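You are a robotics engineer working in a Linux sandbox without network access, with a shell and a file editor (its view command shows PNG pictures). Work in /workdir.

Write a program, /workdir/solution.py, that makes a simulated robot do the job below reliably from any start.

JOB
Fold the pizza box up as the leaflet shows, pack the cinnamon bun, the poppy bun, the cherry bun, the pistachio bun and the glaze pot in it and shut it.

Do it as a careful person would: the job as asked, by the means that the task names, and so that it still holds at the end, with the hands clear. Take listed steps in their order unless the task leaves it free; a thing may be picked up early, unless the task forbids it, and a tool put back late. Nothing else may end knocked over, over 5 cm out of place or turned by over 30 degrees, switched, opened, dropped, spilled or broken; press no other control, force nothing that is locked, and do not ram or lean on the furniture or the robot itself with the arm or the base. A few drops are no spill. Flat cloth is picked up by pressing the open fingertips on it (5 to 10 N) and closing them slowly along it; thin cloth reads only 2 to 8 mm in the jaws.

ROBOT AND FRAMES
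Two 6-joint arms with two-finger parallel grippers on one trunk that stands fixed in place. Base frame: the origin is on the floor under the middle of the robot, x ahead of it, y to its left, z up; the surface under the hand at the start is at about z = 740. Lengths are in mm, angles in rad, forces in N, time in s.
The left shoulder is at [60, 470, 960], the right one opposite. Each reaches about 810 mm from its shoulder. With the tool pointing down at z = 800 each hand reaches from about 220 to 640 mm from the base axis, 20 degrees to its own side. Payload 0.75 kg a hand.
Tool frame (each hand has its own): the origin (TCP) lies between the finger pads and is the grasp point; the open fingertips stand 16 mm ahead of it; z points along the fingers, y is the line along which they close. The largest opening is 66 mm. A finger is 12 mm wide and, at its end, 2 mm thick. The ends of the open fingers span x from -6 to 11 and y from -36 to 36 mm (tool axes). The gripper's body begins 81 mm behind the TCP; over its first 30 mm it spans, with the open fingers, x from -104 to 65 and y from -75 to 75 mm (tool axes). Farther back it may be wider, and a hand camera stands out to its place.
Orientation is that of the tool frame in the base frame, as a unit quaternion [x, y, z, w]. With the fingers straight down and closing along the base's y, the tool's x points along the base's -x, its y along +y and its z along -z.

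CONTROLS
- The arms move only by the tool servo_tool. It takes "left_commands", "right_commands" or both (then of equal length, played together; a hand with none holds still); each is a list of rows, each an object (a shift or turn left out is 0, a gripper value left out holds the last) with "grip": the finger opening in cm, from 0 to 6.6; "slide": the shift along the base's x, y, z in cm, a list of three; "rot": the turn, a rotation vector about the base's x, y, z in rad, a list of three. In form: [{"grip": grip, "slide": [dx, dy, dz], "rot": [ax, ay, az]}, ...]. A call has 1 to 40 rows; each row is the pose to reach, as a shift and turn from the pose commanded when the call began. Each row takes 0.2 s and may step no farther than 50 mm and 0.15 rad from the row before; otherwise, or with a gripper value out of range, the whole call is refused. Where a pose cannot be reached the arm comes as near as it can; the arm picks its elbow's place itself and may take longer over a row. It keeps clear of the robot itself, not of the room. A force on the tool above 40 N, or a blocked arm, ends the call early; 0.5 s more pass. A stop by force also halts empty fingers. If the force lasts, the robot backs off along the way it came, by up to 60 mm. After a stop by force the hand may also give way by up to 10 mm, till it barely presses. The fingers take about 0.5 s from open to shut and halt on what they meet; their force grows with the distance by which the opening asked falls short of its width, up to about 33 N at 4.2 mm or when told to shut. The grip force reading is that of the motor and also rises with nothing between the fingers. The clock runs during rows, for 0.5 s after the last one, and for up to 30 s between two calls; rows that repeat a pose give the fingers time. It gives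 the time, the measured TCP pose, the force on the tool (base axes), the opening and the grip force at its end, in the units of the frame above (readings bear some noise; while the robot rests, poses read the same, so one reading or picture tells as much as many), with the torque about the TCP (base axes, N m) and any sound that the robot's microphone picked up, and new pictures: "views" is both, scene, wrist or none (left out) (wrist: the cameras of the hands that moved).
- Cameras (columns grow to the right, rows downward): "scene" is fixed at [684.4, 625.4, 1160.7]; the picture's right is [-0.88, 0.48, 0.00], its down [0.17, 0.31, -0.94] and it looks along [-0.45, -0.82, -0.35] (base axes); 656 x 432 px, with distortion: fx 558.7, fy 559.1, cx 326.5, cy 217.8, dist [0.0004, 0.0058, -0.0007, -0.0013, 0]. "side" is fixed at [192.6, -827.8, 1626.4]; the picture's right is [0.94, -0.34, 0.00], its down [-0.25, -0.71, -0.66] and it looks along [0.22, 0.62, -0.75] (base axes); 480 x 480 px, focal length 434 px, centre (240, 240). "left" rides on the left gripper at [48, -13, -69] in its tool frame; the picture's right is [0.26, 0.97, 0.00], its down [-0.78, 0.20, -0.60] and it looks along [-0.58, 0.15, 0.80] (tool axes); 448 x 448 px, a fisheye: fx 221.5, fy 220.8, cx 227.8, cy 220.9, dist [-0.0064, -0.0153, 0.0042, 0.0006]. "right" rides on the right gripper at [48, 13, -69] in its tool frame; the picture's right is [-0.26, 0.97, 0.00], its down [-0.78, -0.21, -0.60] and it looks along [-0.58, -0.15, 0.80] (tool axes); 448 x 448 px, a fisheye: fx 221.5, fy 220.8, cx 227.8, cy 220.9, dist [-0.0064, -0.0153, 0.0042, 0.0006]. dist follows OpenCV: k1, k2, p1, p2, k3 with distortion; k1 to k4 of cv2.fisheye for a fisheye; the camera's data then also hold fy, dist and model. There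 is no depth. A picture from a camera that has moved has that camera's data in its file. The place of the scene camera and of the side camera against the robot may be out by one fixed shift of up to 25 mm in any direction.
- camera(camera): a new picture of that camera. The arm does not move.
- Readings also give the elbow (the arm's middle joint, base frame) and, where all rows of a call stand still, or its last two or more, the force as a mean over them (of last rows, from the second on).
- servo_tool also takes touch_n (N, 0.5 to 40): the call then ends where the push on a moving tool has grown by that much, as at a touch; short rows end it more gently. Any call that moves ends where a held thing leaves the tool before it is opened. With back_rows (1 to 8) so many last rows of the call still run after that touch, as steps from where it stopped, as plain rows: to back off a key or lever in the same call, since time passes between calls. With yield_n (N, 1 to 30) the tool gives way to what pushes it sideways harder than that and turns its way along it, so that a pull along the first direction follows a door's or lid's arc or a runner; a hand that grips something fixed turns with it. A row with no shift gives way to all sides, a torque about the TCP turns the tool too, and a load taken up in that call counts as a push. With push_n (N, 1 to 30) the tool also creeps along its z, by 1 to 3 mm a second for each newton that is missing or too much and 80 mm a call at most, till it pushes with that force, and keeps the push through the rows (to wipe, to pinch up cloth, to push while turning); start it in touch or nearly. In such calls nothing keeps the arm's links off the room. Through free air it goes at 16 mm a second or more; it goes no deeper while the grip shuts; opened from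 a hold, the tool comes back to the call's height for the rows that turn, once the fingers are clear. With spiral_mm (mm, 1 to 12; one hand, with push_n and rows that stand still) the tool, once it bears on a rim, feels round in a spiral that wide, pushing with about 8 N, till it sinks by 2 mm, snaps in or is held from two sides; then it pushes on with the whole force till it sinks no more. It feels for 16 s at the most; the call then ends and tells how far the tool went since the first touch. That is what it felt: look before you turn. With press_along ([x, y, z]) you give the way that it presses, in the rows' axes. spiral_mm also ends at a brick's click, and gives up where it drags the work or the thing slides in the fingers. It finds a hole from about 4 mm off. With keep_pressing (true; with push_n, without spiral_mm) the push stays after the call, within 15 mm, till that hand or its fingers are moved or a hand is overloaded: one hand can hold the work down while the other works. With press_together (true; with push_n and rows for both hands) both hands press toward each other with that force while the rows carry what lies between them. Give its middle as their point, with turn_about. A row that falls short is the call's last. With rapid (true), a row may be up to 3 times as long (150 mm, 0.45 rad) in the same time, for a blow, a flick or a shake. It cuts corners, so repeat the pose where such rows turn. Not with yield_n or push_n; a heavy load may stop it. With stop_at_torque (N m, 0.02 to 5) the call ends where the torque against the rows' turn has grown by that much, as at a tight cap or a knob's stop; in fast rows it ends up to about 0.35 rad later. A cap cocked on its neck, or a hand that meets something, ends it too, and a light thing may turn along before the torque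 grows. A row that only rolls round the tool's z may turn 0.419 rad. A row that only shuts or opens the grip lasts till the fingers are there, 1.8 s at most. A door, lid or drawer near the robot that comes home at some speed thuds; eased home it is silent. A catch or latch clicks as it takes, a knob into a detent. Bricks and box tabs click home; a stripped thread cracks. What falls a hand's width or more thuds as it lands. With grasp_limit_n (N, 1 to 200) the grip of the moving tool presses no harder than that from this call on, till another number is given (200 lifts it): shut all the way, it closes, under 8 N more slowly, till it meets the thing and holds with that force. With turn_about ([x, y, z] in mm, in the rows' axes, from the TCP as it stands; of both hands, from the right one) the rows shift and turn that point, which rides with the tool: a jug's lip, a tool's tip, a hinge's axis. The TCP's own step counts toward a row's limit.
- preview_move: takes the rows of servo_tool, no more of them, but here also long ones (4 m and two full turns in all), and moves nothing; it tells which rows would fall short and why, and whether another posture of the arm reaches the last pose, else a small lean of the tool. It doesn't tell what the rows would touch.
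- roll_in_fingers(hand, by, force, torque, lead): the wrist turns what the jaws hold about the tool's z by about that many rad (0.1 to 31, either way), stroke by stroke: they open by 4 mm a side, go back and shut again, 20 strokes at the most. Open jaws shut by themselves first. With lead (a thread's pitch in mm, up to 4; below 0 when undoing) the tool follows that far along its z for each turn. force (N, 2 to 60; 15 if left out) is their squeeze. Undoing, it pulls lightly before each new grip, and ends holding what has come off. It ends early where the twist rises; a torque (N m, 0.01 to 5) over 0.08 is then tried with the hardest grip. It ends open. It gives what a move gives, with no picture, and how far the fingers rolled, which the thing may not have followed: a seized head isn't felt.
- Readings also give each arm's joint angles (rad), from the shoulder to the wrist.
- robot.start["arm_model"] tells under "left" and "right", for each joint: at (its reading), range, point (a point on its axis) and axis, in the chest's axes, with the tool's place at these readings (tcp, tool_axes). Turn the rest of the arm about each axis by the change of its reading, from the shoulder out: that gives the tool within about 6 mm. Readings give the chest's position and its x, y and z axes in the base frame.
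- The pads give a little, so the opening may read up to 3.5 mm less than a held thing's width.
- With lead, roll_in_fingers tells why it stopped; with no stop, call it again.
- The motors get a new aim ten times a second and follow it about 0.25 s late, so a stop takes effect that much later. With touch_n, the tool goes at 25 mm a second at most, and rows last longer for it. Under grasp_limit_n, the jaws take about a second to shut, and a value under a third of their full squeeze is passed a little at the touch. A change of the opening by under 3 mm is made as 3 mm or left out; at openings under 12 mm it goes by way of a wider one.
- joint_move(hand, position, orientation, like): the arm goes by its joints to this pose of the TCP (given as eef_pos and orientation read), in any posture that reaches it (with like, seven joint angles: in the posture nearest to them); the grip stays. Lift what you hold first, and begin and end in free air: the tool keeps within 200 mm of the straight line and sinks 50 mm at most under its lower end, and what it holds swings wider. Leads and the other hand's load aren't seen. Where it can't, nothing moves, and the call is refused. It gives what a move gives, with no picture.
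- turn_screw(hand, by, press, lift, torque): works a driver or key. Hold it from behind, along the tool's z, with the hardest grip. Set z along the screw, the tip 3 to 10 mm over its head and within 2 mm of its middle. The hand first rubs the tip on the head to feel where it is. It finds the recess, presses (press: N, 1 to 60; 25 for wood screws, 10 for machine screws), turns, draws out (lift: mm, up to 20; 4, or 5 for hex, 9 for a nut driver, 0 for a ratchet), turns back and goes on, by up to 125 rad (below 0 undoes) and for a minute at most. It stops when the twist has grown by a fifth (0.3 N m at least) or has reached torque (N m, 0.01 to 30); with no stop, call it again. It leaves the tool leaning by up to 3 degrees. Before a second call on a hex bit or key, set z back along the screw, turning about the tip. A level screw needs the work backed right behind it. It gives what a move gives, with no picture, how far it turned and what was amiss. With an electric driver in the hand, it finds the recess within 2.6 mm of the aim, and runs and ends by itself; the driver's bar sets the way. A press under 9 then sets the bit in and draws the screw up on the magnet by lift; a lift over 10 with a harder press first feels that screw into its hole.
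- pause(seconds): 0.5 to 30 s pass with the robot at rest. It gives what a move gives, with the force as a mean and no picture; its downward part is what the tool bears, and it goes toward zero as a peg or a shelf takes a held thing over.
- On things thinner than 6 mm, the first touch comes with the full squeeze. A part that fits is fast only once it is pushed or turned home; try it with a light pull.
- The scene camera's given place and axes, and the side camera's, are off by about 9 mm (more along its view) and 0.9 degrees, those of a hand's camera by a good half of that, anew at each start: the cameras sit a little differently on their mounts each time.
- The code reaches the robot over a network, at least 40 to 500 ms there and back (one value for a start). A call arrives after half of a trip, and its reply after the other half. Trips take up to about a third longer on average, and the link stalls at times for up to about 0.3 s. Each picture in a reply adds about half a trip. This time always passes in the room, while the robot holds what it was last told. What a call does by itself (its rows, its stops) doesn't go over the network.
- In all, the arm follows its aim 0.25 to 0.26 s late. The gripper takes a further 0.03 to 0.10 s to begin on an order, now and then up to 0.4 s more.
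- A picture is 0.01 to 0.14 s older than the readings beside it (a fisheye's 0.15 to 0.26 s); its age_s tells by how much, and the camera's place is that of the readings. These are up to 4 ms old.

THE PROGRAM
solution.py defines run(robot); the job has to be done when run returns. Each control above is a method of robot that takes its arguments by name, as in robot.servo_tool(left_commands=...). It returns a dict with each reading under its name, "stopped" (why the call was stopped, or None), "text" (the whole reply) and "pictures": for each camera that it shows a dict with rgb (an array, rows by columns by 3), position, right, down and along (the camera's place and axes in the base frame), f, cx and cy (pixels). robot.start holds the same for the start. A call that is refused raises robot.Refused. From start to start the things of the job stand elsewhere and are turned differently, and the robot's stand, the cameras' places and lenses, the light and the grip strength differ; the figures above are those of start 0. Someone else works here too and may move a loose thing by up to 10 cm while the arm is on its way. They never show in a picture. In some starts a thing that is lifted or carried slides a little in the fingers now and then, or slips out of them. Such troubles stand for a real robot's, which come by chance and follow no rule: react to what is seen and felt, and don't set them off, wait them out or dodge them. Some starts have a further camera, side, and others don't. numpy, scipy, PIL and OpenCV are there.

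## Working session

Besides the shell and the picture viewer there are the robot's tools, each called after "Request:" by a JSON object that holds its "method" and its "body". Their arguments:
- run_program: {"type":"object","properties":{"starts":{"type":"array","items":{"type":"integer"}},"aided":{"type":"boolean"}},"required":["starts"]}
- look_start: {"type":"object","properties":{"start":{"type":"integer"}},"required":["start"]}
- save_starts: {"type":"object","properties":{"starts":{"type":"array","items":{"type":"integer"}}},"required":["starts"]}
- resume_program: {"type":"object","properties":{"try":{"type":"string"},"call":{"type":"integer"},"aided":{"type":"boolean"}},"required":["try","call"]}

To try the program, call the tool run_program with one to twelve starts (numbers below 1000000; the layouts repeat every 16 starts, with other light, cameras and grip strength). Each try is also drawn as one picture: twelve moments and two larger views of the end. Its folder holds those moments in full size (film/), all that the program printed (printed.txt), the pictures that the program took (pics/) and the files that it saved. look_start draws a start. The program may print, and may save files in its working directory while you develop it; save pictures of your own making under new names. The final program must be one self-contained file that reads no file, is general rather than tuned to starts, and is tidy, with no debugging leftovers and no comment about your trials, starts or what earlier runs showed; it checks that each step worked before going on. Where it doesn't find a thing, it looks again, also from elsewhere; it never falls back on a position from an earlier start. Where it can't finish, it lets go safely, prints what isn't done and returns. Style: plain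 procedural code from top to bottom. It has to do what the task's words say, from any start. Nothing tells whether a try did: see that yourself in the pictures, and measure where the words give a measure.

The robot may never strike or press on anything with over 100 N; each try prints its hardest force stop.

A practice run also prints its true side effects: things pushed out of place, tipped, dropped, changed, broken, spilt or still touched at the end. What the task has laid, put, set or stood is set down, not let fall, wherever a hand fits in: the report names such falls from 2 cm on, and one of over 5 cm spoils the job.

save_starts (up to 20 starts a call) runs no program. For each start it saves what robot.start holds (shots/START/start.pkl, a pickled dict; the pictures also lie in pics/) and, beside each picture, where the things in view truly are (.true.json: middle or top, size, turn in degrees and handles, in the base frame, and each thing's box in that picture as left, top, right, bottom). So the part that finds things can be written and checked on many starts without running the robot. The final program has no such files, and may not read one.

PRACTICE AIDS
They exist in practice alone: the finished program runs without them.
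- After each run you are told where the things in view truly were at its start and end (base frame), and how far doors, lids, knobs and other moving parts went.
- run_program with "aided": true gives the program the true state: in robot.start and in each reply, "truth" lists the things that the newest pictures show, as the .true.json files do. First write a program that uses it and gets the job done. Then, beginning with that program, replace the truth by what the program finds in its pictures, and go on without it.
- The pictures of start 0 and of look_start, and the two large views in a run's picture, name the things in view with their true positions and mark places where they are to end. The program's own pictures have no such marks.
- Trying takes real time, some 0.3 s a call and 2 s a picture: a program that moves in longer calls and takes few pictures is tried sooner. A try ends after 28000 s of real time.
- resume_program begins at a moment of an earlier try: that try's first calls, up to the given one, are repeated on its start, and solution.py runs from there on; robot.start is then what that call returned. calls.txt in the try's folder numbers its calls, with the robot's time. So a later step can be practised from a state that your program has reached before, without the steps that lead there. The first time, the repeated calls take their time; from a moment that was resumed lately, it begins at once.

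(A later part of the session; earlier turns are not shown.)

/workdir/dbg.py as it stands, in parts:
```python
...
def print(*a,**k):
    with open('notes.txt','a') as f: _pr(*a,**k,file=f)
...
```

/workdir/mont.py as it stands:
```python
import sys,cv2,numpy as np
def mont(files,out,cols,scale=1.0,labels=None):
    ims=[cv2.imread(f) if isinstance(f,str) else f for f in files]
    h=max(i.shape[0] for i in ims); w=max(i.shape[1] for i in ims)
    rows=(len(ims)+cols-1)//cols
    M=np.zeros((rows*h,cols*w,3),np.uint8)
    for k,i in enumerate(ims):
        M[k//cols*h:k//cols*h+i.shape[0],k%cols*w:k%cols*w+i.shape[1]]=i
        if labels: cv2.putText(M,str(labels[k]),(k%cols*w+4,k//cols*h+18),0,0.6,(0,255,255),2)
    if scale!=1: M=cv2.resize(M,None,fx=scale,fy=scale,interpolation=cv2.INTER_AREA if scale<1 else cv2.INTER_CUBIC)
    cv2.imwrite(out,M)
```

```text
truly, at the start (base frame, mm): pizza box middle [392.0, -210.0, 741.0], turned -167.0 degrees; cinnamon bun middle [327.0, 106.0, 762.0]; pizza box inside top [392.0, -212.0, 743.0], turned -167.0 degrees; poppy bun middle [328.0, 196.0, 762.0]; cherry bun middle [418.0, 105.0, 762.0]; pistachio bun middle [418.0, 195.0, 762.0]; glaze pot middle [507.0, 105.0, 764.0], turned -90.0 degrees; dark serving board middle [418.0, 150.0, 745.0], turned -90.0 degrees; pizza box inner wall middle [350.0, -33.0, 741.0], turned to 0.0 degrees (shut 90.0, open 0.0); pizza box wall top middle [357.0, -61.0, 741.0], turned to -0.0 degrees (shut 90.0, open 0.0); pizza box right side middle [277.0, -237.0, 741.0], turned to 0.0 degrees (shut 90.0, open 0.0); pizza box right front ear middle [249.0, -118.0, 741.0], turned to -0.0 degrees (shut 90.0, open 0.0); pizza box front wall middle [364.0, -90.0, 741.0], turned to -0.0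 degrees (shut 90.0, open 0.0); pizza box left front ear middle [479.0, -64.0, 741.0], turned to -0.0 degrees (shut 90.0, open 0.0); pizza box right back ear middle [305.0, -357.0, 741.0], turned to 0.0 degrees (shut 90.0, open 0.0); pizza box left side middle [507.0, -183.0, 741.0], turned to 0.0 degrees (shut 90.0, open 0.0)
truly, at the end (base frame, mm): pizza box middle [309.0, -58.0, 741.0], turned 179.0 degrees; cinnamon bun middle [265.0, -102.0, 755.0]; pizza box inside top [309.0, -60.0, 743.0], turned 179.0 degrees; poppy bun middle [348.0, -93.0, 755.0]; cherry bun middle [352.0, -14.0, 755.0]; pistachio bun middle [266.0, -8.0, 755.0]; glaze pot middle [314.0, -54.0, 757.0], turned -45.0 degrees; dark serving board middle [418.0, 150.0, 745.0], turned -90.0 degrees; pizza box back wall middle [308.0, -155.0, 768.0], turned to 90.4 degrees (shut 90.0, open 0.0); pizza box left back ear middle [370.0, -152.0, 768.0], turned to 90.0 degrees (shut 90.0, open 0.0); dark trug handle middle [675.0, 440.0, 748.0], turned -90.0 degrees; pizza box right back ear middle [246.0, -151.0, 768.0], turned to 90.0 degrees (shut 90.0, open 0.0); pizza box wall top middle [311.0, 35.0, 795.0], turned to 80.5 degrees (shut 90.0, open 0.0); pizza box front wall middle [311.0, 39.0, 768.0], turned to 89.5 degrees (shut 90.0, open 0.0); pizza box left front ear middle [373.0, 34.0, 768.0], turned to 89.6 degrees (shut 90.0, open 0.0); pizza box inner wall middle [310.0, 31.0, 770.0], turned to 98.6 degrees (shut 90.0, open 0.0)
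truly, parts that move: pizza box inner wall turns from 90 (shut) to 0 (open) degrees: 0 at the start, -3.4 to 109.3 on the way, 98.6 at the end; pizza box wall top turns from 90 (shut) to 0 (open) degrees: -0 at the start, -0.1 to 96.7 on the way, 80.5 at the end; pizza box right side turns from 90 (shut) to 0 (open) degrees: 0 at the start, 0 to 140.2 on the way, 89.5 at the end; pizza box right front ear turns from 90 (shut) to 0 (open) degrees: -0 at the start, -8.5 to 143.4 on the way, 89.6 at the end; pizza box front wall turns from 90 (shut) to 0 (open) degrees: -0 at the start, -0.2 to 91.4 on the way, 89.5 at the end; pizza box left front ear turns from 90 (shut) to 0 (open) degrees: -0 at the start, -10.5 to 143.9 on the way, 89.6 at the end; pizza box right back ear turns from 90 (shut) to 0 (open) degrees: 0 at the start, -8.7 to 146 on the way, 90 at the end; pizza box left side turns from 90 (shut) to 0 (open) degrees: 0 at the start, 0 to 141.2 on the way, 89.5 at the end

start 4004: the program ran to its end; ended at 2327 s after 1001 calls; force stops 0; side effects: none; picture: runs/113_start4004/film.png
truly, at the start (base frame, mm): pizza box middle [489.0, -118.0, 741.0], turned -175.0 degrees; cinnamon bun middle [387.0, 153.0, 762.0]; pizza box inside top [489.0, -120.0, 743.0], turned -175.0 degrees; poppy bun middle [383.0, 243.0, 762.0]; cherry bun middle [477.0, 157.0, 762.0]; pistachio bun middle [472.0, 247.0, 762.0]; glaze pot middle [567.0, 161.0, 764.0], turned -87.0 degrees; pizza box right front ear middle [362.0, -5.0, 741.0], turned to -0.0 degrees (shut 90.0, open 0.0); pizza box right side middle [372.0, -127.0, 741.0], turned to 0.0 degrees (shut 90.0, open 0.0); pizza box front wall middle [479.0, 5.0, 741.0], turned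 to -0.0 degrees (shut 90.0, open 0.0); dark serving board middle [474.0, 202.0, 745.0], turned -87.0 degrees; pizza box wall top middle [477.0, 35.0, 741.0], turned to -0.0 degrees (shut 90.0, open 0.0); pizza box right back ear middle [381.0, -249.0, 741.0], turned to 0.0 degrees (shut 90.0, open 0.0); pizza box inner wall middle [475.0, 64.0, 741.0], turned to 0.0 degrees (shut 90.0, open 0.0); pizza box back wall middle [499.0, -241.0, 741.0], turned to -0.0 degrees (shut 90.0, open 0.0); pizza box left front ear middle [597.0, 14.0, 741.0], turned to -0.0 degrees (shut 90.0, open 0.0)
truly, at the end (base frame, mm): pizza box middle [326.0, 4.0, 741.0], turned 180.0 degrees; cinnamon bun middle [289.0, -42.0, 755.0]; pizza box inside top [326.0, 2.0, 743.0], turned 180.0 degrees; poppy bun middle [367.0, -44.0, 755.0]; cherry bun middle [367.0, 42.0, 755.0]; pistachio bun middle [286.0, 43.0, 755.0]; glaze pot middle [328.0, 0.0, 757.0], turned -146.0 degrees; dark serving board middle [474.0, 202.0, 745.0], turned -87.0 degrees; pizza box wall top middle [327.0, 97.0, 795.0], turned to 80.2 degrees (shut 90.0, open 0.0); pizza box front wall middle [327.0, 100.0, 768.0], turned to 89.6 degrees (shut 90.0, open 0.0); pizza box left front ear middle [389.0, 97.0, 768.0], turned to 89.6 degrees (shut 90.0, open 0.0); pizza box inner wall middle [327.0, 93.0, 770.0], turned to 98.9 degrees (shut 90.0, open 0.0); pizza box lid flap middle [327.0, 90.0, 766.0], turned to 88.7 degrees (shut 90.0, open 0.0); pizza box lid middle [326.0, -1.0, 791.0], turned to 91.6 degrees (shut 90.0, open 0.0); pizza box back wall middle [326.0, -93.0, 768.0], turned to 90.4 degrees (shut 90.0, open 0.0); dark trug handle middle [725.0, 440.0, 748.0], turned -90.0 degrees
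truly, parts that move: pizza box right front ear turns from 90 (shut) to 0 (open) degrees: -0 at the start, -8.9 to 145 on the way, 89.6 at the end; pizza box right side turns from 90 (shut) to 0 (open) degrees: 0 at the start, 0 to 140.4 on the way, 89.5 at the end; pizza box front wall turns from 90 (shut) to 0 (open) degrees: -0 at the start, -0.2 to 91.3 on the way, 89.6 at the end; pizza box wall top turns from 90 (shut) to 0 (open) degrees: -0 at the start, -0 to 95.6 on the way, 80.2 at the end; pizza box right back ear turns from 90 (shut) to 0 (open) degrees: 0 at the start, -9.1 to 143.3 on the way, 90 at the end; pizza box inner wall turns from 90 (shut) to 0 (open) degrees: 0 at the start, -3.8 to 109.5 on the way, 98.9 at the end; pizza box back wall turns from 90 (shut) to 0 (open) degrees: -0 at the start, -0.7 to 90.4 on the way, 90.4 at the end; pizza box left front ear turns from 90 (shut) to 0 (open) degrees: -0 at the start, -10.7 to 142.2 on the way, 89.6 at the end

start 4005: the program ran to its end; ended at 2182 s after 1030 calls; force stops 0; side effects: none; picture: runs/113_start4005/film.png
truly, at the start (base frame, mm): pizza box middle [448.0, -108.0, 741.0], turned -166.0 degrees; cinnamon bun middle [429.0, 176.0, 762.0]; pizza box inside top [448.0, -110.0, 743.0], turned -166.0 degrees; poppy bun middle [411.0, 264.0, 762.0]; cherry bun middle [517.0, 193.0, 762.0]; pistachio bun middle [499.0, 281.0, 762.0]; glaze pot middle [605.0, 212.0, 764.0], turned -78.0 degrees; dark serving board middle [508.0, 238.0, 745.0], turned -78.0 degrees; pizza box right front ear middle [304.0, -18.0, 741.0], turned to -0.0 degrees (shut 90.0, open 0.0); pizza box right side middle [333.0, -137.0, 741.0], turned to -0.0 degrees (shut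 90.0, open 0.0); pizza box front wall middle [418.0, 11.0, 741.0], turned to -0.0 degrees (shut 90.0, open 0.0); pizza box wall top middle [411.0, 40.0, 741.0], turned to -0.0 degrees (shut 90.0, open 0.0); pizza box inner wall middle [404.0, 69.0, 741.0], turned to -0.0 degrees (shut 90.0, open 0.0); pizza box right back ear middle [362.0, -256.0, 741.0], turned to 0.0 degrees (shut 90.0, open 0.0); pizza box back wall middle [477.0, -228.0, 741.0], turned to -0.0 degrees (shut 90.0, open 0.0); pizza box left front ear middle [533.0, 39.0, 741.0], turned to -0.0 degrees (shut 90.0, open 0.0)
truly, at the end (base frame, mm): pizza box middle [385.0, 27.0, 741.0], turned -180.0 degrees; cinnamon bun middle [346.0, -15.0, 755.0]; pizza box inside top [385.0, 26.0, 743.0], turned -180.0 degrees; poppy bun middle [427.0, -16.0, 755.0]; cherry bun middle [430.0, 67.0, 755.0]; pistachio bun middle [343.0, 69.0, 755.0]; glaze pot middle [383.0, 23.0, 757.0], turned 147.0 degrees; dark serving board middle [509.0, 241.0, 745.0], turned -79.0 degrees; pizza box wall top middle [384.0, 121.0, 795.0], turned to 80.7 degrees (shut 90.0, open 0.0); pizza box front wall middle [384.0, 124.0, 768.0], turned to 89.5 degrees (shut 90.0, open 0.0); pizza box right front ear middle [321.0, 120.0, 768.0], turned to 89.6 degrees (shut 90.0, open 0.0); pizza box inner wall middle [384.0, 117.0, 769.0], turned to 98.4 degrees (shut 90.0, open 0.0); pizza box lid flap middle [384.0, 114.0, 766.0], turned to 88.7 degrees (shut 90.0, open 0.0); pizza box left front ear middle [446.0, 121.0, 768.0], turned to 89.6 degrees (shut 90.0, open 0.0); pizza box lid middle [385.0, 23.0, 791.0], turned to 91.6 degrees (shut 90.0, open 0.0); pizza box right side middle [293.0, 27.0, 768.0], turned to 89.5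 degrees (shut 90.0, open 0.0)
truly, parts that move: pizza box right front ear turns from 90 (shut) to 0 (open) degrees: -0 at the start, -9.5 to 145.6 on the way, 89.6 at the end; pizza box right side turns from 90 (shut) to 0 (open) degrees: -0 at the start, -0 to 140.7 on the way, 89.5 at the end; pizza box front wall turns from 90 (shut) to 0 (open) degrees: -0 at the start, -0.1 to 90.6 on the way, 89.5 at the end; pizza box wall top turns from 90 (shut) to 0 (open) degrees: -0 at the start, -0 to 98.7 on the way, 80.7 at the end; pizza box inner wall turns from 90 (shut) to 0 (open) degrees: -0 at the start, -3.5 to 108.5 on the way, 98.4 at the end; pizza box right back ear turns from 90 (shut) to 0 (open) degrees: 0 at the start, -9.8 to 146.8 on the way, 90 at the end; pizza box back wall turns from 90 (shut) to 0 (open) degrees: -0 at the start, -0.4 to 90.4 on the way, 90.4 at the end; pizza box left front ear turns from 90 (shut) to 0 (open) degrees: -0 at the start, -10.6 to 143.8 on the way, 89.6 at the end

start 4007: the program ran to its end; ended at 2483 s after 1023 calls; force stops 0; side effects: none; picture: runs/113_start4007/film.png
truly, at the start (base frame, mm): pizza box middle [422.0, -260.0, 741.0], turned -178.0 degrees; cinnamon bun middle [379.0, 77.0, 762.0]; pizza box inside top [422.0, -262.0, 743.0], turned -178.0 degrees; poppy bun middle [376.0, 167.0, 762.0]; cherry bun middle [470.0, 80.0, 762.0]; pistachio bun middle [465.0, 170.0, 762.0]; glaze pot middle [559.0, 84.0, 764.0], turned -88.0 degrees; pizza box right side middle [304.0, -265.0, 741.0], turned to 0.0 degrees (shut 90.0, open 0.0); pizza box front wall middle [417.0, -137.0, 741.0], turned to -0.0 degrees (shut 90.0, open 0.0); pizza box right front ear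 middle [299.0, -143.0, 741.0], turned to -0.0 degrees (shut 90.0, open 0.0); pizza box wall top middle [415.0, -107.0, 741.0], turned to -0.0 degrees (shut 90.0, open 0.0); pizza box inner wall middle [414.0, -77.0, 741.0], turned to 0.0 degrees (shut 90.0, open 0.0); dark serving board middle [467.0, 126.0, 745.0], turned -88.0 degrees; pizza box left side middle [540.0, -255.0, 741.0], turned to 0.0 degrees (shut 90.0, open 0.0); pizza box left front ear middle [535.0, -132.0, 741.0], turned to -0.0 degrees (shut 90.0, open 0.0); pizza box back wall middle [427.0, -383.0, 741.0], turned to -0.0 degrees (shut 90.0, open 0.0)
truly, at the end (base frame, mm): pizza box middle [332.0, -71.0, 741.0], turned 180.0 degrees; cinnamon bun middle [290.0, -108.0, 755.0]; pizza box inside top [332.0, -72.0, 743.0], turned 180.0 degrees; poppy bun middle [373.0, -106.0, 755.0]; cherry bun middle [370.0, -23.0, 755.0]; pistachio bun middle [291.0, -30.0, 755.0]; glaze pot middle [338.0, -76.0, 757.0], turned -57.0 degrees; pizza box back wall middle [332.0, -167.0, 768.0], turned to 90.4 degrees (shut 90.0, open 0.0); dark serving board middle [467.0, 126.0, 745.0], turned -88.0 degrees; pizza box left back ear middle [395.0, -164.0, 768.0], turned to 90.0 degrees (shut 90.0, open 0.0); pizza box right back ear middle [270.0, -164.0, 768.0], turned to 90.0 degrees (shut 90.0, open 0.0); pizza box wall top middle [332.0, 23.0, 795.0], turned to 81.1 degrees (shut 90.0, open 0.0); pizza box front wall middle [332.0, 26.0, 768.0], turned to 89.5 degrees (shut 90.0, open 0.0); pizza box inner wall middle [332.0, 19.0, 769.0], turned to 98.0 degrees (shut 90.0, open 0.0); pizza box left front ear middle [395.0, 23.0, 768.0], turned to 89.6 degrees (shut 90.0, open 0.0); pizza box right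 front ear middle [270.0, 23.0, 768.0], turned to 89.6 degrees (shut 90.0, open 0.0)
truly, parts that move: pizza box right side turns from 90 (shut) to 0 (open) degrees: 0 at the start, 0 to 141.2 on the way, 89.5 at the end; pizza box front wall turns from 90 (shut) to 0 (open) degrees: -0 at the start, -0.1 to 90.5 on the way, 89.5 at the end; pizza box right front ear turns from 90 (shut) to 0 (open) degrees: -0 at the start, -10.6 to 145.1 on the way, 89.6 at the end; pizza box wall top turns from 90 (shut) to 0 (open) degrees: -0 at the start, -0 to 98.5 on the way, 81.1 at the end; pizza box inner wall turns from 90 (shut) to 0 (open) degrees: 0 at the start, -3.9 to 108.8 on the way, 98 at the end; pizza box left side turns from 90 (shut) to 0 (open) degrees: 0 at the start, 0 to 141.6 on the way, 89.5 at the end; pizza box left front ear turns from 90 (shut) to 0 (open) degrees: -0 at the start, -11.5 to 143.3 on the way, 89.6 at the end; pizza box back wall turns from 90 (shut) to 0 (open) degrees: -0 at the start, -1.2 to 90.4 on the way, 90.4 at the end

start 4009: the program ran to its end; ended at 2266 s after 989 calls; force stops 0; side effects: none; picture: runs/113_start4009/film.png
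truly, at the start (base frame, mm): pizza box middle [433.0, -163.0, 741.0], turned 167.0 degrees; cinnamon bun middle [403.0, 127.0, 762.0]; pizza box inside top [432.0, -165.0, 743.0], turned 167.0 degrees; poppy bun middle [416.0, 216.0, 762.0]; cherry bun middle [492.0, 115.0, 762.0]; pistachio bun middle [504.0, 203.0, 762.0]; glaze pot middle [581.0, 102.0, 764.0], turned -98.0 degrees; pizza box right side middle [318.0, -136.0, 741.0], turned to -0.0 degrees (shut 90.0, open 0.0); pizza box right front ear middle [346.0, -17.0, 741.0], turned to -0.0 degrees (shut 90.0, open 0.0); pizza box right back ear middle [290.0, -255.0, 741.0], turned to 0.0 degrees (shut 90.0, open 0.0); pizza box front wall middle [461.0, -43.0, 741.0], turned to -0.0 degrees (shut 90.0, open 0.0); pizza box back wall middle [405.0, -283.0, 741.0], turned to -0.0 degrees (shut 90.0, open 0.0); pizza box wall top middle [467.0, -14.0, 741.0], turned to -0.0 degrees (shut 90.0, open 0.0); pizza box inner wall middle [474.0, 15.0, 741.0], turned to -0.0 degrees (shut 90.0, open 0.0); pizza box left side middle [548.0, -190.0, 741.0], turned to -0.0 degrees (shut 90.0, open 0.0); pizza box left front ear middle [575.0, -70.0, 741.0], turned to -0.0 degrees (shut 90.0, open 0.0)
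truly, at the end (base frame, mm): pizza box middle [377.0, -37.0, 741.0], turned -179.0 degrees; cinnamon bun middle [338.0, -79.0, 755.0]; pizza box inside top [377.0, -38.0, 743.0], turned -179.0 degrees; poppy bun middle [420.0, -80.0, 755.0]; cherry bun middle [416.0, 8.0, 755.0]; pistachio bun middle [335.0, 5.0, 755.0]; glaze pot middle [377.0, -39.0, 757.0], turned -158.0 degrees; dark serving board middle [498.0, 159.0, 745.0], turned -98.0 degrees; pizza box wall top middle [376.0, 57.0, 795.0], turned to 81.4 degrees (shut 90.0, open 0.0); pizza box front wall middle [376.0, 60.0, 768.0], turned to 89.5 degrees (shut 90.0, open 0.0); pizza box back wall middle [379.0, -133.0, 768.0], turned to 90.4 degrees (shut 90.0, open 0.0); pizza box right front ear middle [313.0, 56.0, 768.0], turned to 89.6 degrees (shut 90.0, open 0.0); pizza box right back ear middle [316.0, -131.0, 768.0], turned to 90.0 degrees (shut 90.0, open 0.0); pizza box inner wall middle [376.0, 53.0, 769.0], turned to 97.7 degrees (shut 90.0, open 0.0); pizza box lid flap middle [376.0, 50.0, 766.0], turned to 88.7 degrees (shut 90.0, open 0.0); pizza box left front ear middle [438.0, 58.0, 768.0], turned to 89.6 degrees (shut 90.0, open 0.0)
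truly, parts that move: pizza box right side turns from 90 (shut) to 0 (open) degrees: -0 at the start, -0 to 140.5 on the way, 89.5 at the end; pizza box right front ear turns from 90 (shut) to 0 (open) degrees: -0 at the start, -9.1 to 145.6 on the way, 89.6 at the end; pizza box right back ear turns from 90 (shut) to 0 (open) degrees: 0 at the start, -9.4 to 145.9 on the way, 90 at the end; pizza box front wall turns from 90 (shut) to 0 (open) degrees: -0 at the start, -0.2 to 91.3 on the way, 89.5 at the end; pizza box back wall turns from 90 (shut) to 0 (open) degrees: -0 at the start, -0.6 to 90.4 on the way, 90.4 at the end; pizza box wall top turns from 90 (shut) to 0 (open) degrees: -0 at the start, -0 to 97 on the way, 81.4 at the end; pizza box inner wall turns from 90 (shut) to 0 (open) degrees: -0 at the start, -4.1 to 108.4 on the way, 97.7 at the end; pizza box left side turns from 90 (shut) to 0 (open) degrees: -0 at the start, -0 to 141.3 on the way, 89.5 at the end

start 4011: the program ran to its end; ended at 2784 s after 1057 calls; force stops 0; side effects: none; picture: runs/113_start4011/film.png
truly, at the start (base frame, mm): pizza box middle [360.0, -155.0, 741.0], turned -167.0 degrees; cinnamon bun middle [324.0, 124.0, 762.0]; pizza box inside top [361.0, -157.0, 743.0], turned -167.0 degrees; poppy bun middle [312.0, 213.0, 762.0]; cherry bun middle [414.0, 137.0, 762.0]; pistachio bun middle [400.0, 225.0, 762.0]; glaze pot middle [502.0, 150.0, 764.0], turned -82.0 degrees; dark serving board middle [407.0, 181.0, 745.0], turned -82.0 degrees; pizza box front wall middle [332.0, -35.0, 741.0], turned to -0.0 degrees (shut 90.0, open 0.0); pizza box wall top middle [325.0, -6.0, 741.0], turned to -0.0 degrees (shut 90.0, open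 0.0); pizza box right side middle [245.0, -182.0, 741.0], turned to 0.0 degrees (shut 90.0, open 0.0); pizza box inner wall middle [319.0, 23.0, 741.0], turned to 0.0 degrees (shut 90.0, open 0.0); pizza box right front ear middle [217.0, -63.0, 741.0], turned to -0.0 degrees (shut 90.0, open 0.0); pizza box left side middle [475.0, -128.0, 741.0], turned to 0.0 degrees (shut 90.0, open 0.0); pizza box left front ear middle [447.0, -9.0, 741.0], turned to -0.0 degrees (shut 90.0, open 0.0); pizza box back wall middle [388.0, -275.0, 741.0], turned to -0.0 degrees (shut 90.0, open 0.0)
truly, at the end (base frame, mm): pizza box middle [293.0, -31.0, 741.0], turned 179.0 degrees; cinnamon bun middle [253.0, -73.0, 755.0]; pizza box inside top [293.0, -32.0, 743.0], turned 179.0 degrees; poppy bun middle [336.0, -77.0, 755.0]; cherry bun middle [335.0, 11.0, 755.0]; pistachio bun middle [253.0, 12.0, 755.0]; glaze pot middle [291.0, -34.0, 757.0], turned -123.0 degrees; dark serving board middle [407.0, 181.0, 745.0], turned -82.0 degrees; box leaflet middle [685.0, -440.0, 873.0], turned -109.0 degrees; pizza box wall top middle [294.0, 63.0, 795.0], turned to 80.1 degrees (shut 90.0, open 0.0); pizza box front wall middle [294.0, 66.0, 768.0], turned to 89.6 degrees (shut 90.0, open 0.0); pizza box left front ear middle [356.0, 62.0, 768.0], turned to 89.6 degrees (shut 90.0, open 0.0); pizza box inner wall middle [294.0, 59.0, 770.0], turned to 99.0 degrees (shut 90.0, open 0.0); pizza box lid flap middle [294.0, 56.0, 766.0], turned to 88.7 degrees (shut 90.0, open 0.0); pizza box back wall middle [291.0, -127.0, 768.0], turned to 90.3 degrees (shut 90.0, open 0.0); pizza box left back ear middle [354.0, -125.0, 768.0], turned to 89.9 degrees (shut 90.0, open 0.0)
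truly, parts that move: pizza box front wall turns from 90 (shut) to 0 (open) degrees: -0 at the start, -0.2 to 91.3 on the way, 89.6 at the end; pizza box wall top turns from 90 (shut) to 0 (open) degrees: -0 at the start, -0.1 to 93.1 on the way, 80.1 at the end; pizza box right side turns from 90 (shut) to 0 (open) degrees: 0 at the start, 0 to 140.3 on the way, 89.4 at the end; pizza box inner wall turns from 90 (shut) to 0 (open) degrees: 0 at the start, -3.3 to 109.9 on the way, 99 at the end; pizza box right front ear turns from 90 (shut) to 0 (open) degrees: -0 at the start, -8.8 to 146 on the way, 89.6 at the end; pizza box left side turns from 90 (shut) to 0 (open) degrees: 0 at the start, 0 to 141.1 on the way, 89.4 at the end; pizza box left front ear turns from 90 (shut) to 0 (open) degrees: -0 at the start, -10.5 to 143.4 on the way, 89.6 at the end; pizza box back wall turns from 90 (shut) to 0 (open) degrees: -0 at the start, -0.5 to 90.3 on the way, 90.3 at the end

start 4012: the program ran to its end; ended at 2613 s after 1043 calls; force stops 0; side effects: none; picture: runs/113_start4012/film.png
truly, at the start (base frame, mm): pizza box middle [432.0, -182.0, 741.0], turned -178.0 degrees; cinnamon bun middle [420.0, 111.0, 762.0]; pizza box inside top [432.0, -184.0, 743.0], turned -178.0 degrees; poppy bun middle [392.0, 196.0, 762.0]; cherry bun middle [506.0, 139.0, 762.0]; pistachio bun middle [477.0, 224.0, 762.0]; glaze pot middle [591.0, 168.0, 764.0], turned -71.0 degrees; dark serving board middle [491.0, 182.0, 745.0], turned -71.0 degrees; pizza box right front ear middle [310.0, -64.0, 741.0], turned to -0.0 degrees (shut 90.0, open 0.0); pizza box right side middle [314.0, -186.0, 741.0], turned to 0.0 degrees (shut 90.0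, open 0.0); pizza box front wall middle [428.0, -59.0, 741.0], turned to -0.0 degrees (shut 90.0, open 0.0); pizza box wall top middle [427.0, -29.0, 741.0], turned to -0.0 degrees (shut 90.0, open 0.0); pizza box inner wall middle [426.0, 0.0, 741.0], turned to 0.0 degrees (shut 90.0, open 0.0); pizza box right back ear middle [318.0, -309.0, 741.0], turned to 0.0 degrees (shut 90.0, open 0.0); pizza box left front ear middle [546.0, -56.0, 741.0], turned to -0.0 degrees (shut 90.0, open 0.0); pizza box back wall middle [436.0, -306.0, 741.0], turned to -0.0 degrees (shut 90.0, open 0.0)
truly, at the end (base frame, mm): pizza box middle [383.0, -38.0, 741.0], turned 179.0 degrees; cinnamon bun middle [341.0, -72.0, 755.0]; pizza box inside top [383.0, -40.0, 743.0], turned 179.0 degrees; poppy bun middle [425.0, -77.0, 755.0]; cherry bun middle [421.0, 6.0, 755.0]; pistachio bun middle [343.0, 5.0, 755.0]; glaze pot middle [386.0, -41.0, 757.0], turned -41.0 degrees; dark serving board middle [492.0, 186.0, 745.0], turned -73.0 degrees; pizza box wall top middle [384.0, 55.0, 795.0], turned to 80.3 degrees (shut 90.0, open 0.0); pizza box front wall middle [384.0, 59.0, 768.0], turned to 89.6 degrees (shut 90.0, open 0.0); pizza box right front ear middle [322.0, 56.0, 768.0], turned to 89.6 degrees (shut 90.0, open 0.0); pizza box back wall middle [382.0, -135.0, 768.0], turned to 90.4 degrees (shut 90.0, open 0.0); pizza box right back ear middle [320.0, -131.0, 768.0], turned to 90.0 degrees (shut 90.0, open 0.0); pizza box inner wall middle [384.0, 52.0, 770.0], turned to 98.8 degrees (shut 90.0, open 0.0); pizza box lid flap middle [384.0, 48.0, 766.0], turned to 88.7 degrees (shut 90.0, open 0.0); pizza box left front ear middle [447.0, 55.0, 768.0], turned to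 89.6 degrees (shut 90.0, open 0.0)
truly, parts that move: pizza box right front ear turns from 90 (shut) to 0 (open) degrees: -0 at the start, -8.7 to 145.2 on the way, 89.6 at the end; pizza box right side turns from 90 (shut) to 0 (open) degrees: 0 at the start, 0 to 140.3 on the way, 89.5 at the end; pizza box front wall turns from 90 (shut) to 0 (open) degrees: -0 at the start, -0.2 to 91.2 on the way, 89.6 at the end; pizza box wall top turns from 90 (shut) to 0 (open) degrees: -0 at the start, -0 to 97 on the way, 80.3 at the end; pizza box inner wall turns from 90 (shut) to 0 (open) degrees: 0 at the start, -3 to 108.1 on the way, 98.8 at the end; pizza box right back ear turns from 90 (shut) to 0 (open) degrees: 0 at the start, -9 to 143.7 on the way, 90 at the end; pizza box left front ear turns from 90 (shut) to 0 (open) degrees: -0 at the start, -10.6 to 144.1 on the way, 89.6 at the end; pizza box back wall turns from 90 (shut) to 0 (open) degrees: -0 at the start, -0.4 to 90.4 on the way, 90.4 at the end

start 4013: the program ran to its end; ended at 1973 s after 939 calls; force stops 0; side effects: none; picture: runs/113_start4013/film.png
truly, at the start (base frame, mm): pizza box middle [379.0, -114.0, 741.0], turned 146.0 degrees; cinnamon bun middle [333.0, 191.0, 762.0]; pizza box inside top [378.0, -115.0, 743.0], turned 146.0 degrees; poppy bun middle [327.0, 281.0, 762.0]; cherry bun middle [423.0, 197.0, 762.0]; pistachio bun middle [417.0, 287.0, 762.0]; glaze pot middle [512.0, 203.0, 764.0], turned -86.0 degrees; dark serving board middle [420.0, 242.0, 745.0], turned -86.0 degrees; pizza box right side middle [281.0, -48.0, 741.0], turned to 0.0 degrees (shut 90.0, open 0.0); pizza box right front ear middle [350.0, 54.0, 741.0],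 turned to -0.0 degrees (shut 90.0, open 0.0); pizza box front wall middle [448.0, -12.0, 741.0], turned to -0.0 degrees (shut 90.0, open 0.0); pizza box right back ear middle [212.0, -149.0, 741.0], turned to 0.0 degrees (shut 90.0, open 0.0); dark trug handle middle [675.0, 490.0, 748.0], turned -90.0 degrees; pizza box wall top middle [465.0, 13.0, 741.0], turned to -0.0 degrees (shut 90.0, open 0.0); pizza box inner wall middle [481.0, 37.0, 741.0], turned to -0.0 degrees (shut 90.0, open 0.0); pizza box back wall middle [309.0, -216.0, 741.0], turned to -0.0 degrees (shut 90.0, open 0.0)
truly, at the end (base frame, mm): pizza box middle [295.0, 33.0, 741.0], turned 180.0 degrees; cinnamon bun middle [254.0, -9.0, 755.0]; pizza box inside top [295.0, 31.0, 743.0], turned 180.0 degrees; poppy bun middle [338.0, -10.0, 755.0]; cherry bun middle [339.0, 78.0, 755.0]; pistachio bun middle [254.0, 78.0, 755.0]; glaze pot middle [298.0, 33.0, 757.0], turned -57.0 degrees; dark serving board middle [420.0, 242.0, 745.0], turned -86.0 degrees; pizza box wall top middle [296.0, 126.0, 795.0], turned to 79.9 degrees (shut 90.0, open 0.0); pizza box front wall middle [296.0, 130.0, 768.0], turned to 89.6 degrees (shut 90.0, open 0.0); pizza box left front ear middle [358.0, 126.0, 768.0], turned to 89.6 degrees (shut 90.0, open 0.0); pizza box inner wall middle [296.0, 123.0, 770.0], turned to 99.2 degrees (shut 90.0, open 0.0); pizza box lid flap middle [296.0, 119.0, 766.0], turned to 88.7 degrees (shut 90.0, open 0.0); pizza box right front ear middle [233.0, 126.0, 768.0], turned to 89.6 degrees (shut 90.0, open 0.0); dark trug handle middle [675.0, 490.0, 748.0], turned -90.0 degrees; pizza box lid middle [295.0, 28.0, 791.0], turned to 91.6 degrees (shut 90.0, open 0.0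)
truly, parts that move: pizza box right side turns from 90 (shut) to 0 (open) degrees: 0 at the start, 0 to 141 on the way, 89.5 at the end; pizza box right front ear turns from 90 (shut) to 0 (open) degrees: -0 at the start, -10.3 to 144.8 on the way, 89.6 at the end; pizza box front wall turns from 90 (shut) to 0 (open) degrees: -0 at the start, -0.1 to 91.3 on the way, 89.6 at the end; pizza box right back ear turns from 90 (shut) to 0 (open) degrees: 0 at the start, -10.6 to 146.1 on the way, 90 at the end; pizza box wall top turns from 90 (shut) to 0 (open) degrees: -0 at the start, -0 to 97.6 on the way, 79.9 at the end; pizza box inner wall turns from 90 (shut) to 0 (open) degrees: -0 at the start, -2.5 to 108.8 on the way, 99.2 at the end; pizza box back wall turns from 90 (shut) to 0 (open) degrees: -0 at the start, -1.1 to 90.4 on the way, 90.4 at the end; pizza box left side turns from 90 (shut) to 0 (open) degrees: -0 at the start, -0 to 141.6 on the way, 89.5 at the end

start 4014: the program ran to its end; ended at 2314 s after 1070 calls; force stops 1, the hardest at 40 N; side effects: none; picture: runs/113_start4014/film.png
truly, at the start (base frame, mm): pizza box middle [329.0, -258.0, 741.0], turned -177.0 degrees; cinnamon bun middle [327.0, 14.0, 762.0]; pizza box inside top [329.0, -260.0, 743.0], turned -177.0 degrees; poppy bun middle [319.0, 103.0, 762.0]; cherry bun middle [417.0, 21.0, 762.0]; pistachio bun middle [409.0, 110.0, 762.0]; glaze pot middle [506.0, 28.0, 764.0], turned -85.0 degrees; pizza box front wall middle [323.0, -135.0, 741.0], turned to -0.0 degrees (shut 90.0, open 0.0); pizza box left front ear middle [441.0, -130.0, 741.0], turned to -0.0 degrees (shut 90.0, open 0.0); pizza box wall top middle [322.0, -105.0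, 741.0], turned to -0.0 degrees (shut 90.0, open 0.0); pizza box left side middle [447.0, -253.0, 741.0], turned to 0.0 degrees (shut 90.0, open 0.0); pizza box inner wall middle [320.0, -76.0, 741.0], turned to 0.0 degrees (shut 90.0, open 0.0); pizza box right front ear middle [205.0, -142.0, 741.0], turned to -0.0 degrees (shut 90.0, open 0.0); pizza box right side middle [211.0, -264.0, 741.0], turned to -0.0 degrees (shut 90.0, open 0.0); pizza box back wall middle [335.0, -382.0, 741.0], turned to -0.0 degrees (shut 90.0, open 0.0); pizza box left back ear middle [453.0, -375.0, 741.0], turned to 0.0 degrees (shut 90.0, open 0.0)
truly, at the end (base frame, mm): pizza box middle [316.0, -142.0, 741.0], turned -179.0 degrees; cinnamon bun middle [274.0, -185.0, 755.0]; pizza box inside top [316.0, -143.0, 743.0], turned -179.0 degrees; poppy bun middle [354.0, -186.0, 755.0]; cherry bun middle [356.0, -95.0, 755.0]; pistachio bun middle [272.0, -102.0, 755.0]; glaze pot middle [321.0, -144.0, 757.0], turned 89.0 degrees; pizza box back wall middle [318.0, -238.0, 768.0], turned to 90.4 degrees (shut 90.0, open 0.0); pizza box left back ear middle [380.0, -234.0, 768.0], turned to 90.0 degrees (shut 90.0, open 0.0); pizza box right back ear middle [255.0, -236.0, 768.0], turned to 90.0 degrees (shut 90.0, open 0.0); pizza box lid middle [316.0, -146.0, 791.0], turned to 91.6 degrees (shut 90.0, open 0.0); box leaflet middle [688.0, -580.0, 873.0], turned -107.0 degrees; dark serving board middle [412.0, 80.0, 745.0], turned -90.0 degrees; pizza box left lid wing middle [403.0, -142.0, 770.0], turned to 88.0 degrees (shut 90.0, open 0.0); pizza box left side middle [407.0, -140.0, 768.0], turned to 89.5 degrees (shut 90.0, open 0.0); pizza box right lid wing middle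 [228.0, -145.0, 770.0], turned to 88.0 degrees (shut 90.0, open 0.0)
truly, parts that move: pizza box front wall turns from 90 (shut) to 0 (open) degrees: -0 at the start, -0.2 to 91.5 on the way, 89.5 at the end; pizza box left front ear turns from 90 (shut) to 0 (open) degrees: -0 at the start, -11.2 to 141.8 on the way, 89.6 at the end; pizza box wall top turns from 90 (shut) to 0 (open) degrees: -0 at the start, -0 to 96.3 on the way, 80.6 at the end; pizza box left side turns from 90 (shut) to 0 (open) degrees: 0 at the start, 0 to 141.5 on the way, 89.5 at the end; pizza box inner wall turns from 90 (shut) to 0 (open) degrees: 0 at the start, -3.4 to 109 on the way, 98.5 at the end; pizza box right front ear turns from 90 (shut) to 0 (open) degrees: -0 at the start, -8.2 to 144 on the way, 89.6 at the end; pizza box right side turns from 90 (shut) to 0 (open) degrees: -0 at the start, -0 to 140.1 on the way, 89.5 at the end; pizza box back wall turns from 90 (shut) to 0 (open) degrees: -0 at the start, -0.7 to 90.4 on the way, 90.4 at the end
```

```bash
cd /workdir && wc -c runs/113_start*/printed.txt | tr '\n' ' ' && python3 - <<'E'
import glob,cv2,numpy as np
from mont import mont
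order=[4002,4015,4001,4003,4004,4005,4007,4009,4011,4012,4013,4014]
f=[sorted(glob.glob('runs/113_start%d/pics/*right.png'%s),key=lambda x:int(x.split('/')[-1].split('_')[0]))[-1] for s in order]
mont(f,'tmp/a.png',4,0.9,[str(s) for s in order])
print(cv2.imread('runs/113_start4001/film.png').shape)
E
```

```text
0 runs/113_start4001/printed.txt 0 runs/113_start4002/printed.txt 0 runs/113_start4003/printed.txt 0 runs/113_start4004/printed.txt 0 runs/113_start4005/printed.txt 0 runs/113_start4007/printed.txt 0 runs/113_start4009/printed.txt 0 runs/113_start4011/printed.txt 0 runs/113_start4012/printed.txt 0 runs/113_start4013/printed.txt 0 runs/113_start4014/printed.txt 0 runs/113_start4015/printed.txt 0 total (1000, 1280, 3)
```

View /workdir/tmp/a.png

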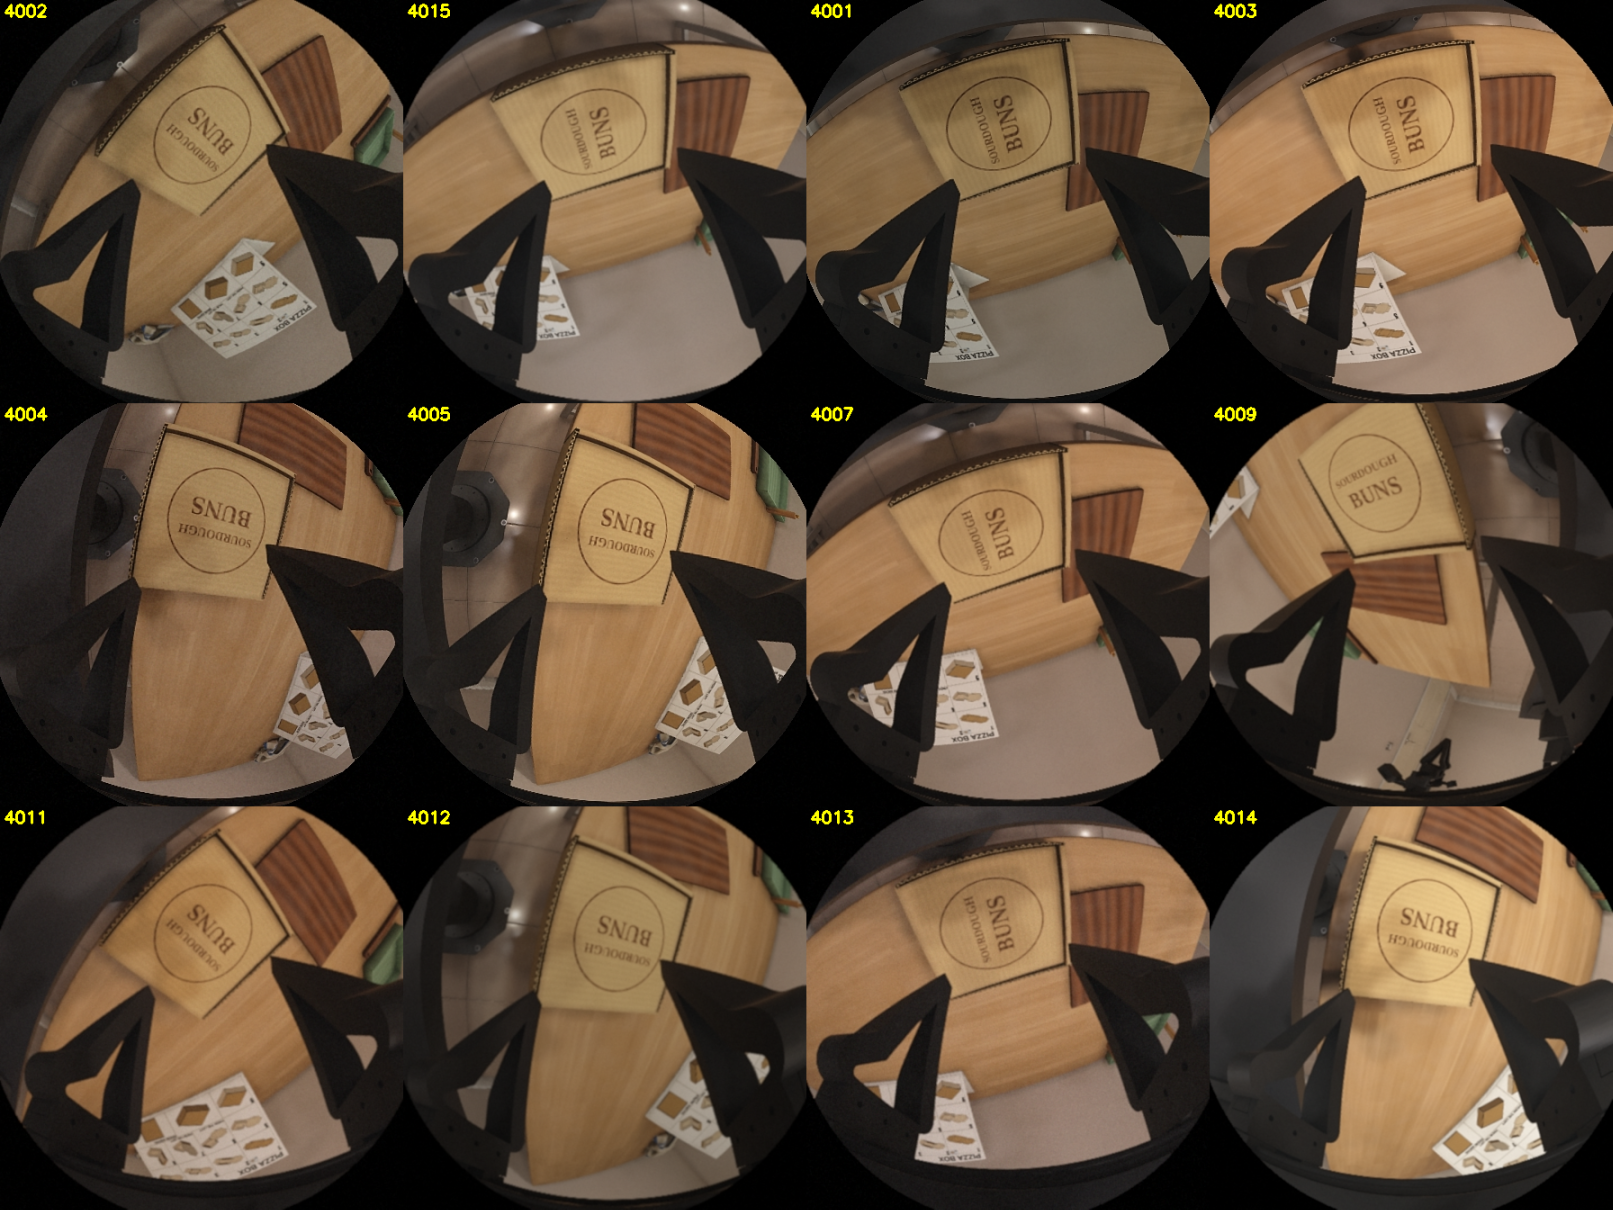

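View /workdir/runs/113_start4001/film.png

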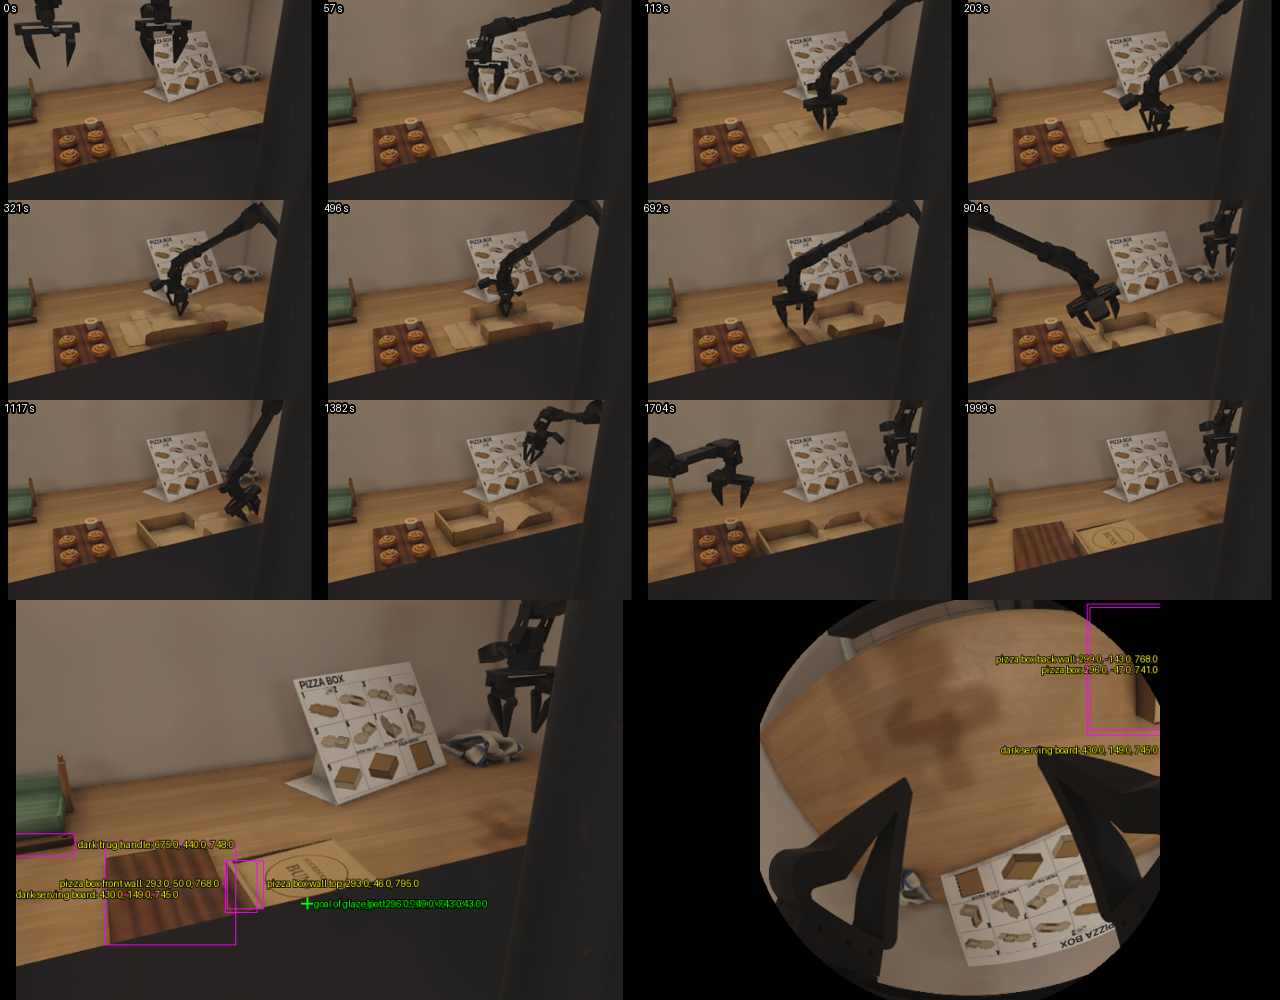

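```bash
cd /workdir && cmp solution.py keep/113/solution.py && echo "same as tried" && python3 -m py_compile solution.py && wc -l solution.py && grep -nE "open\(|truth|pickle|imwrite|imread|\.save\(" solution.py | head
```

```text
same as tried
1660 solution.py
```

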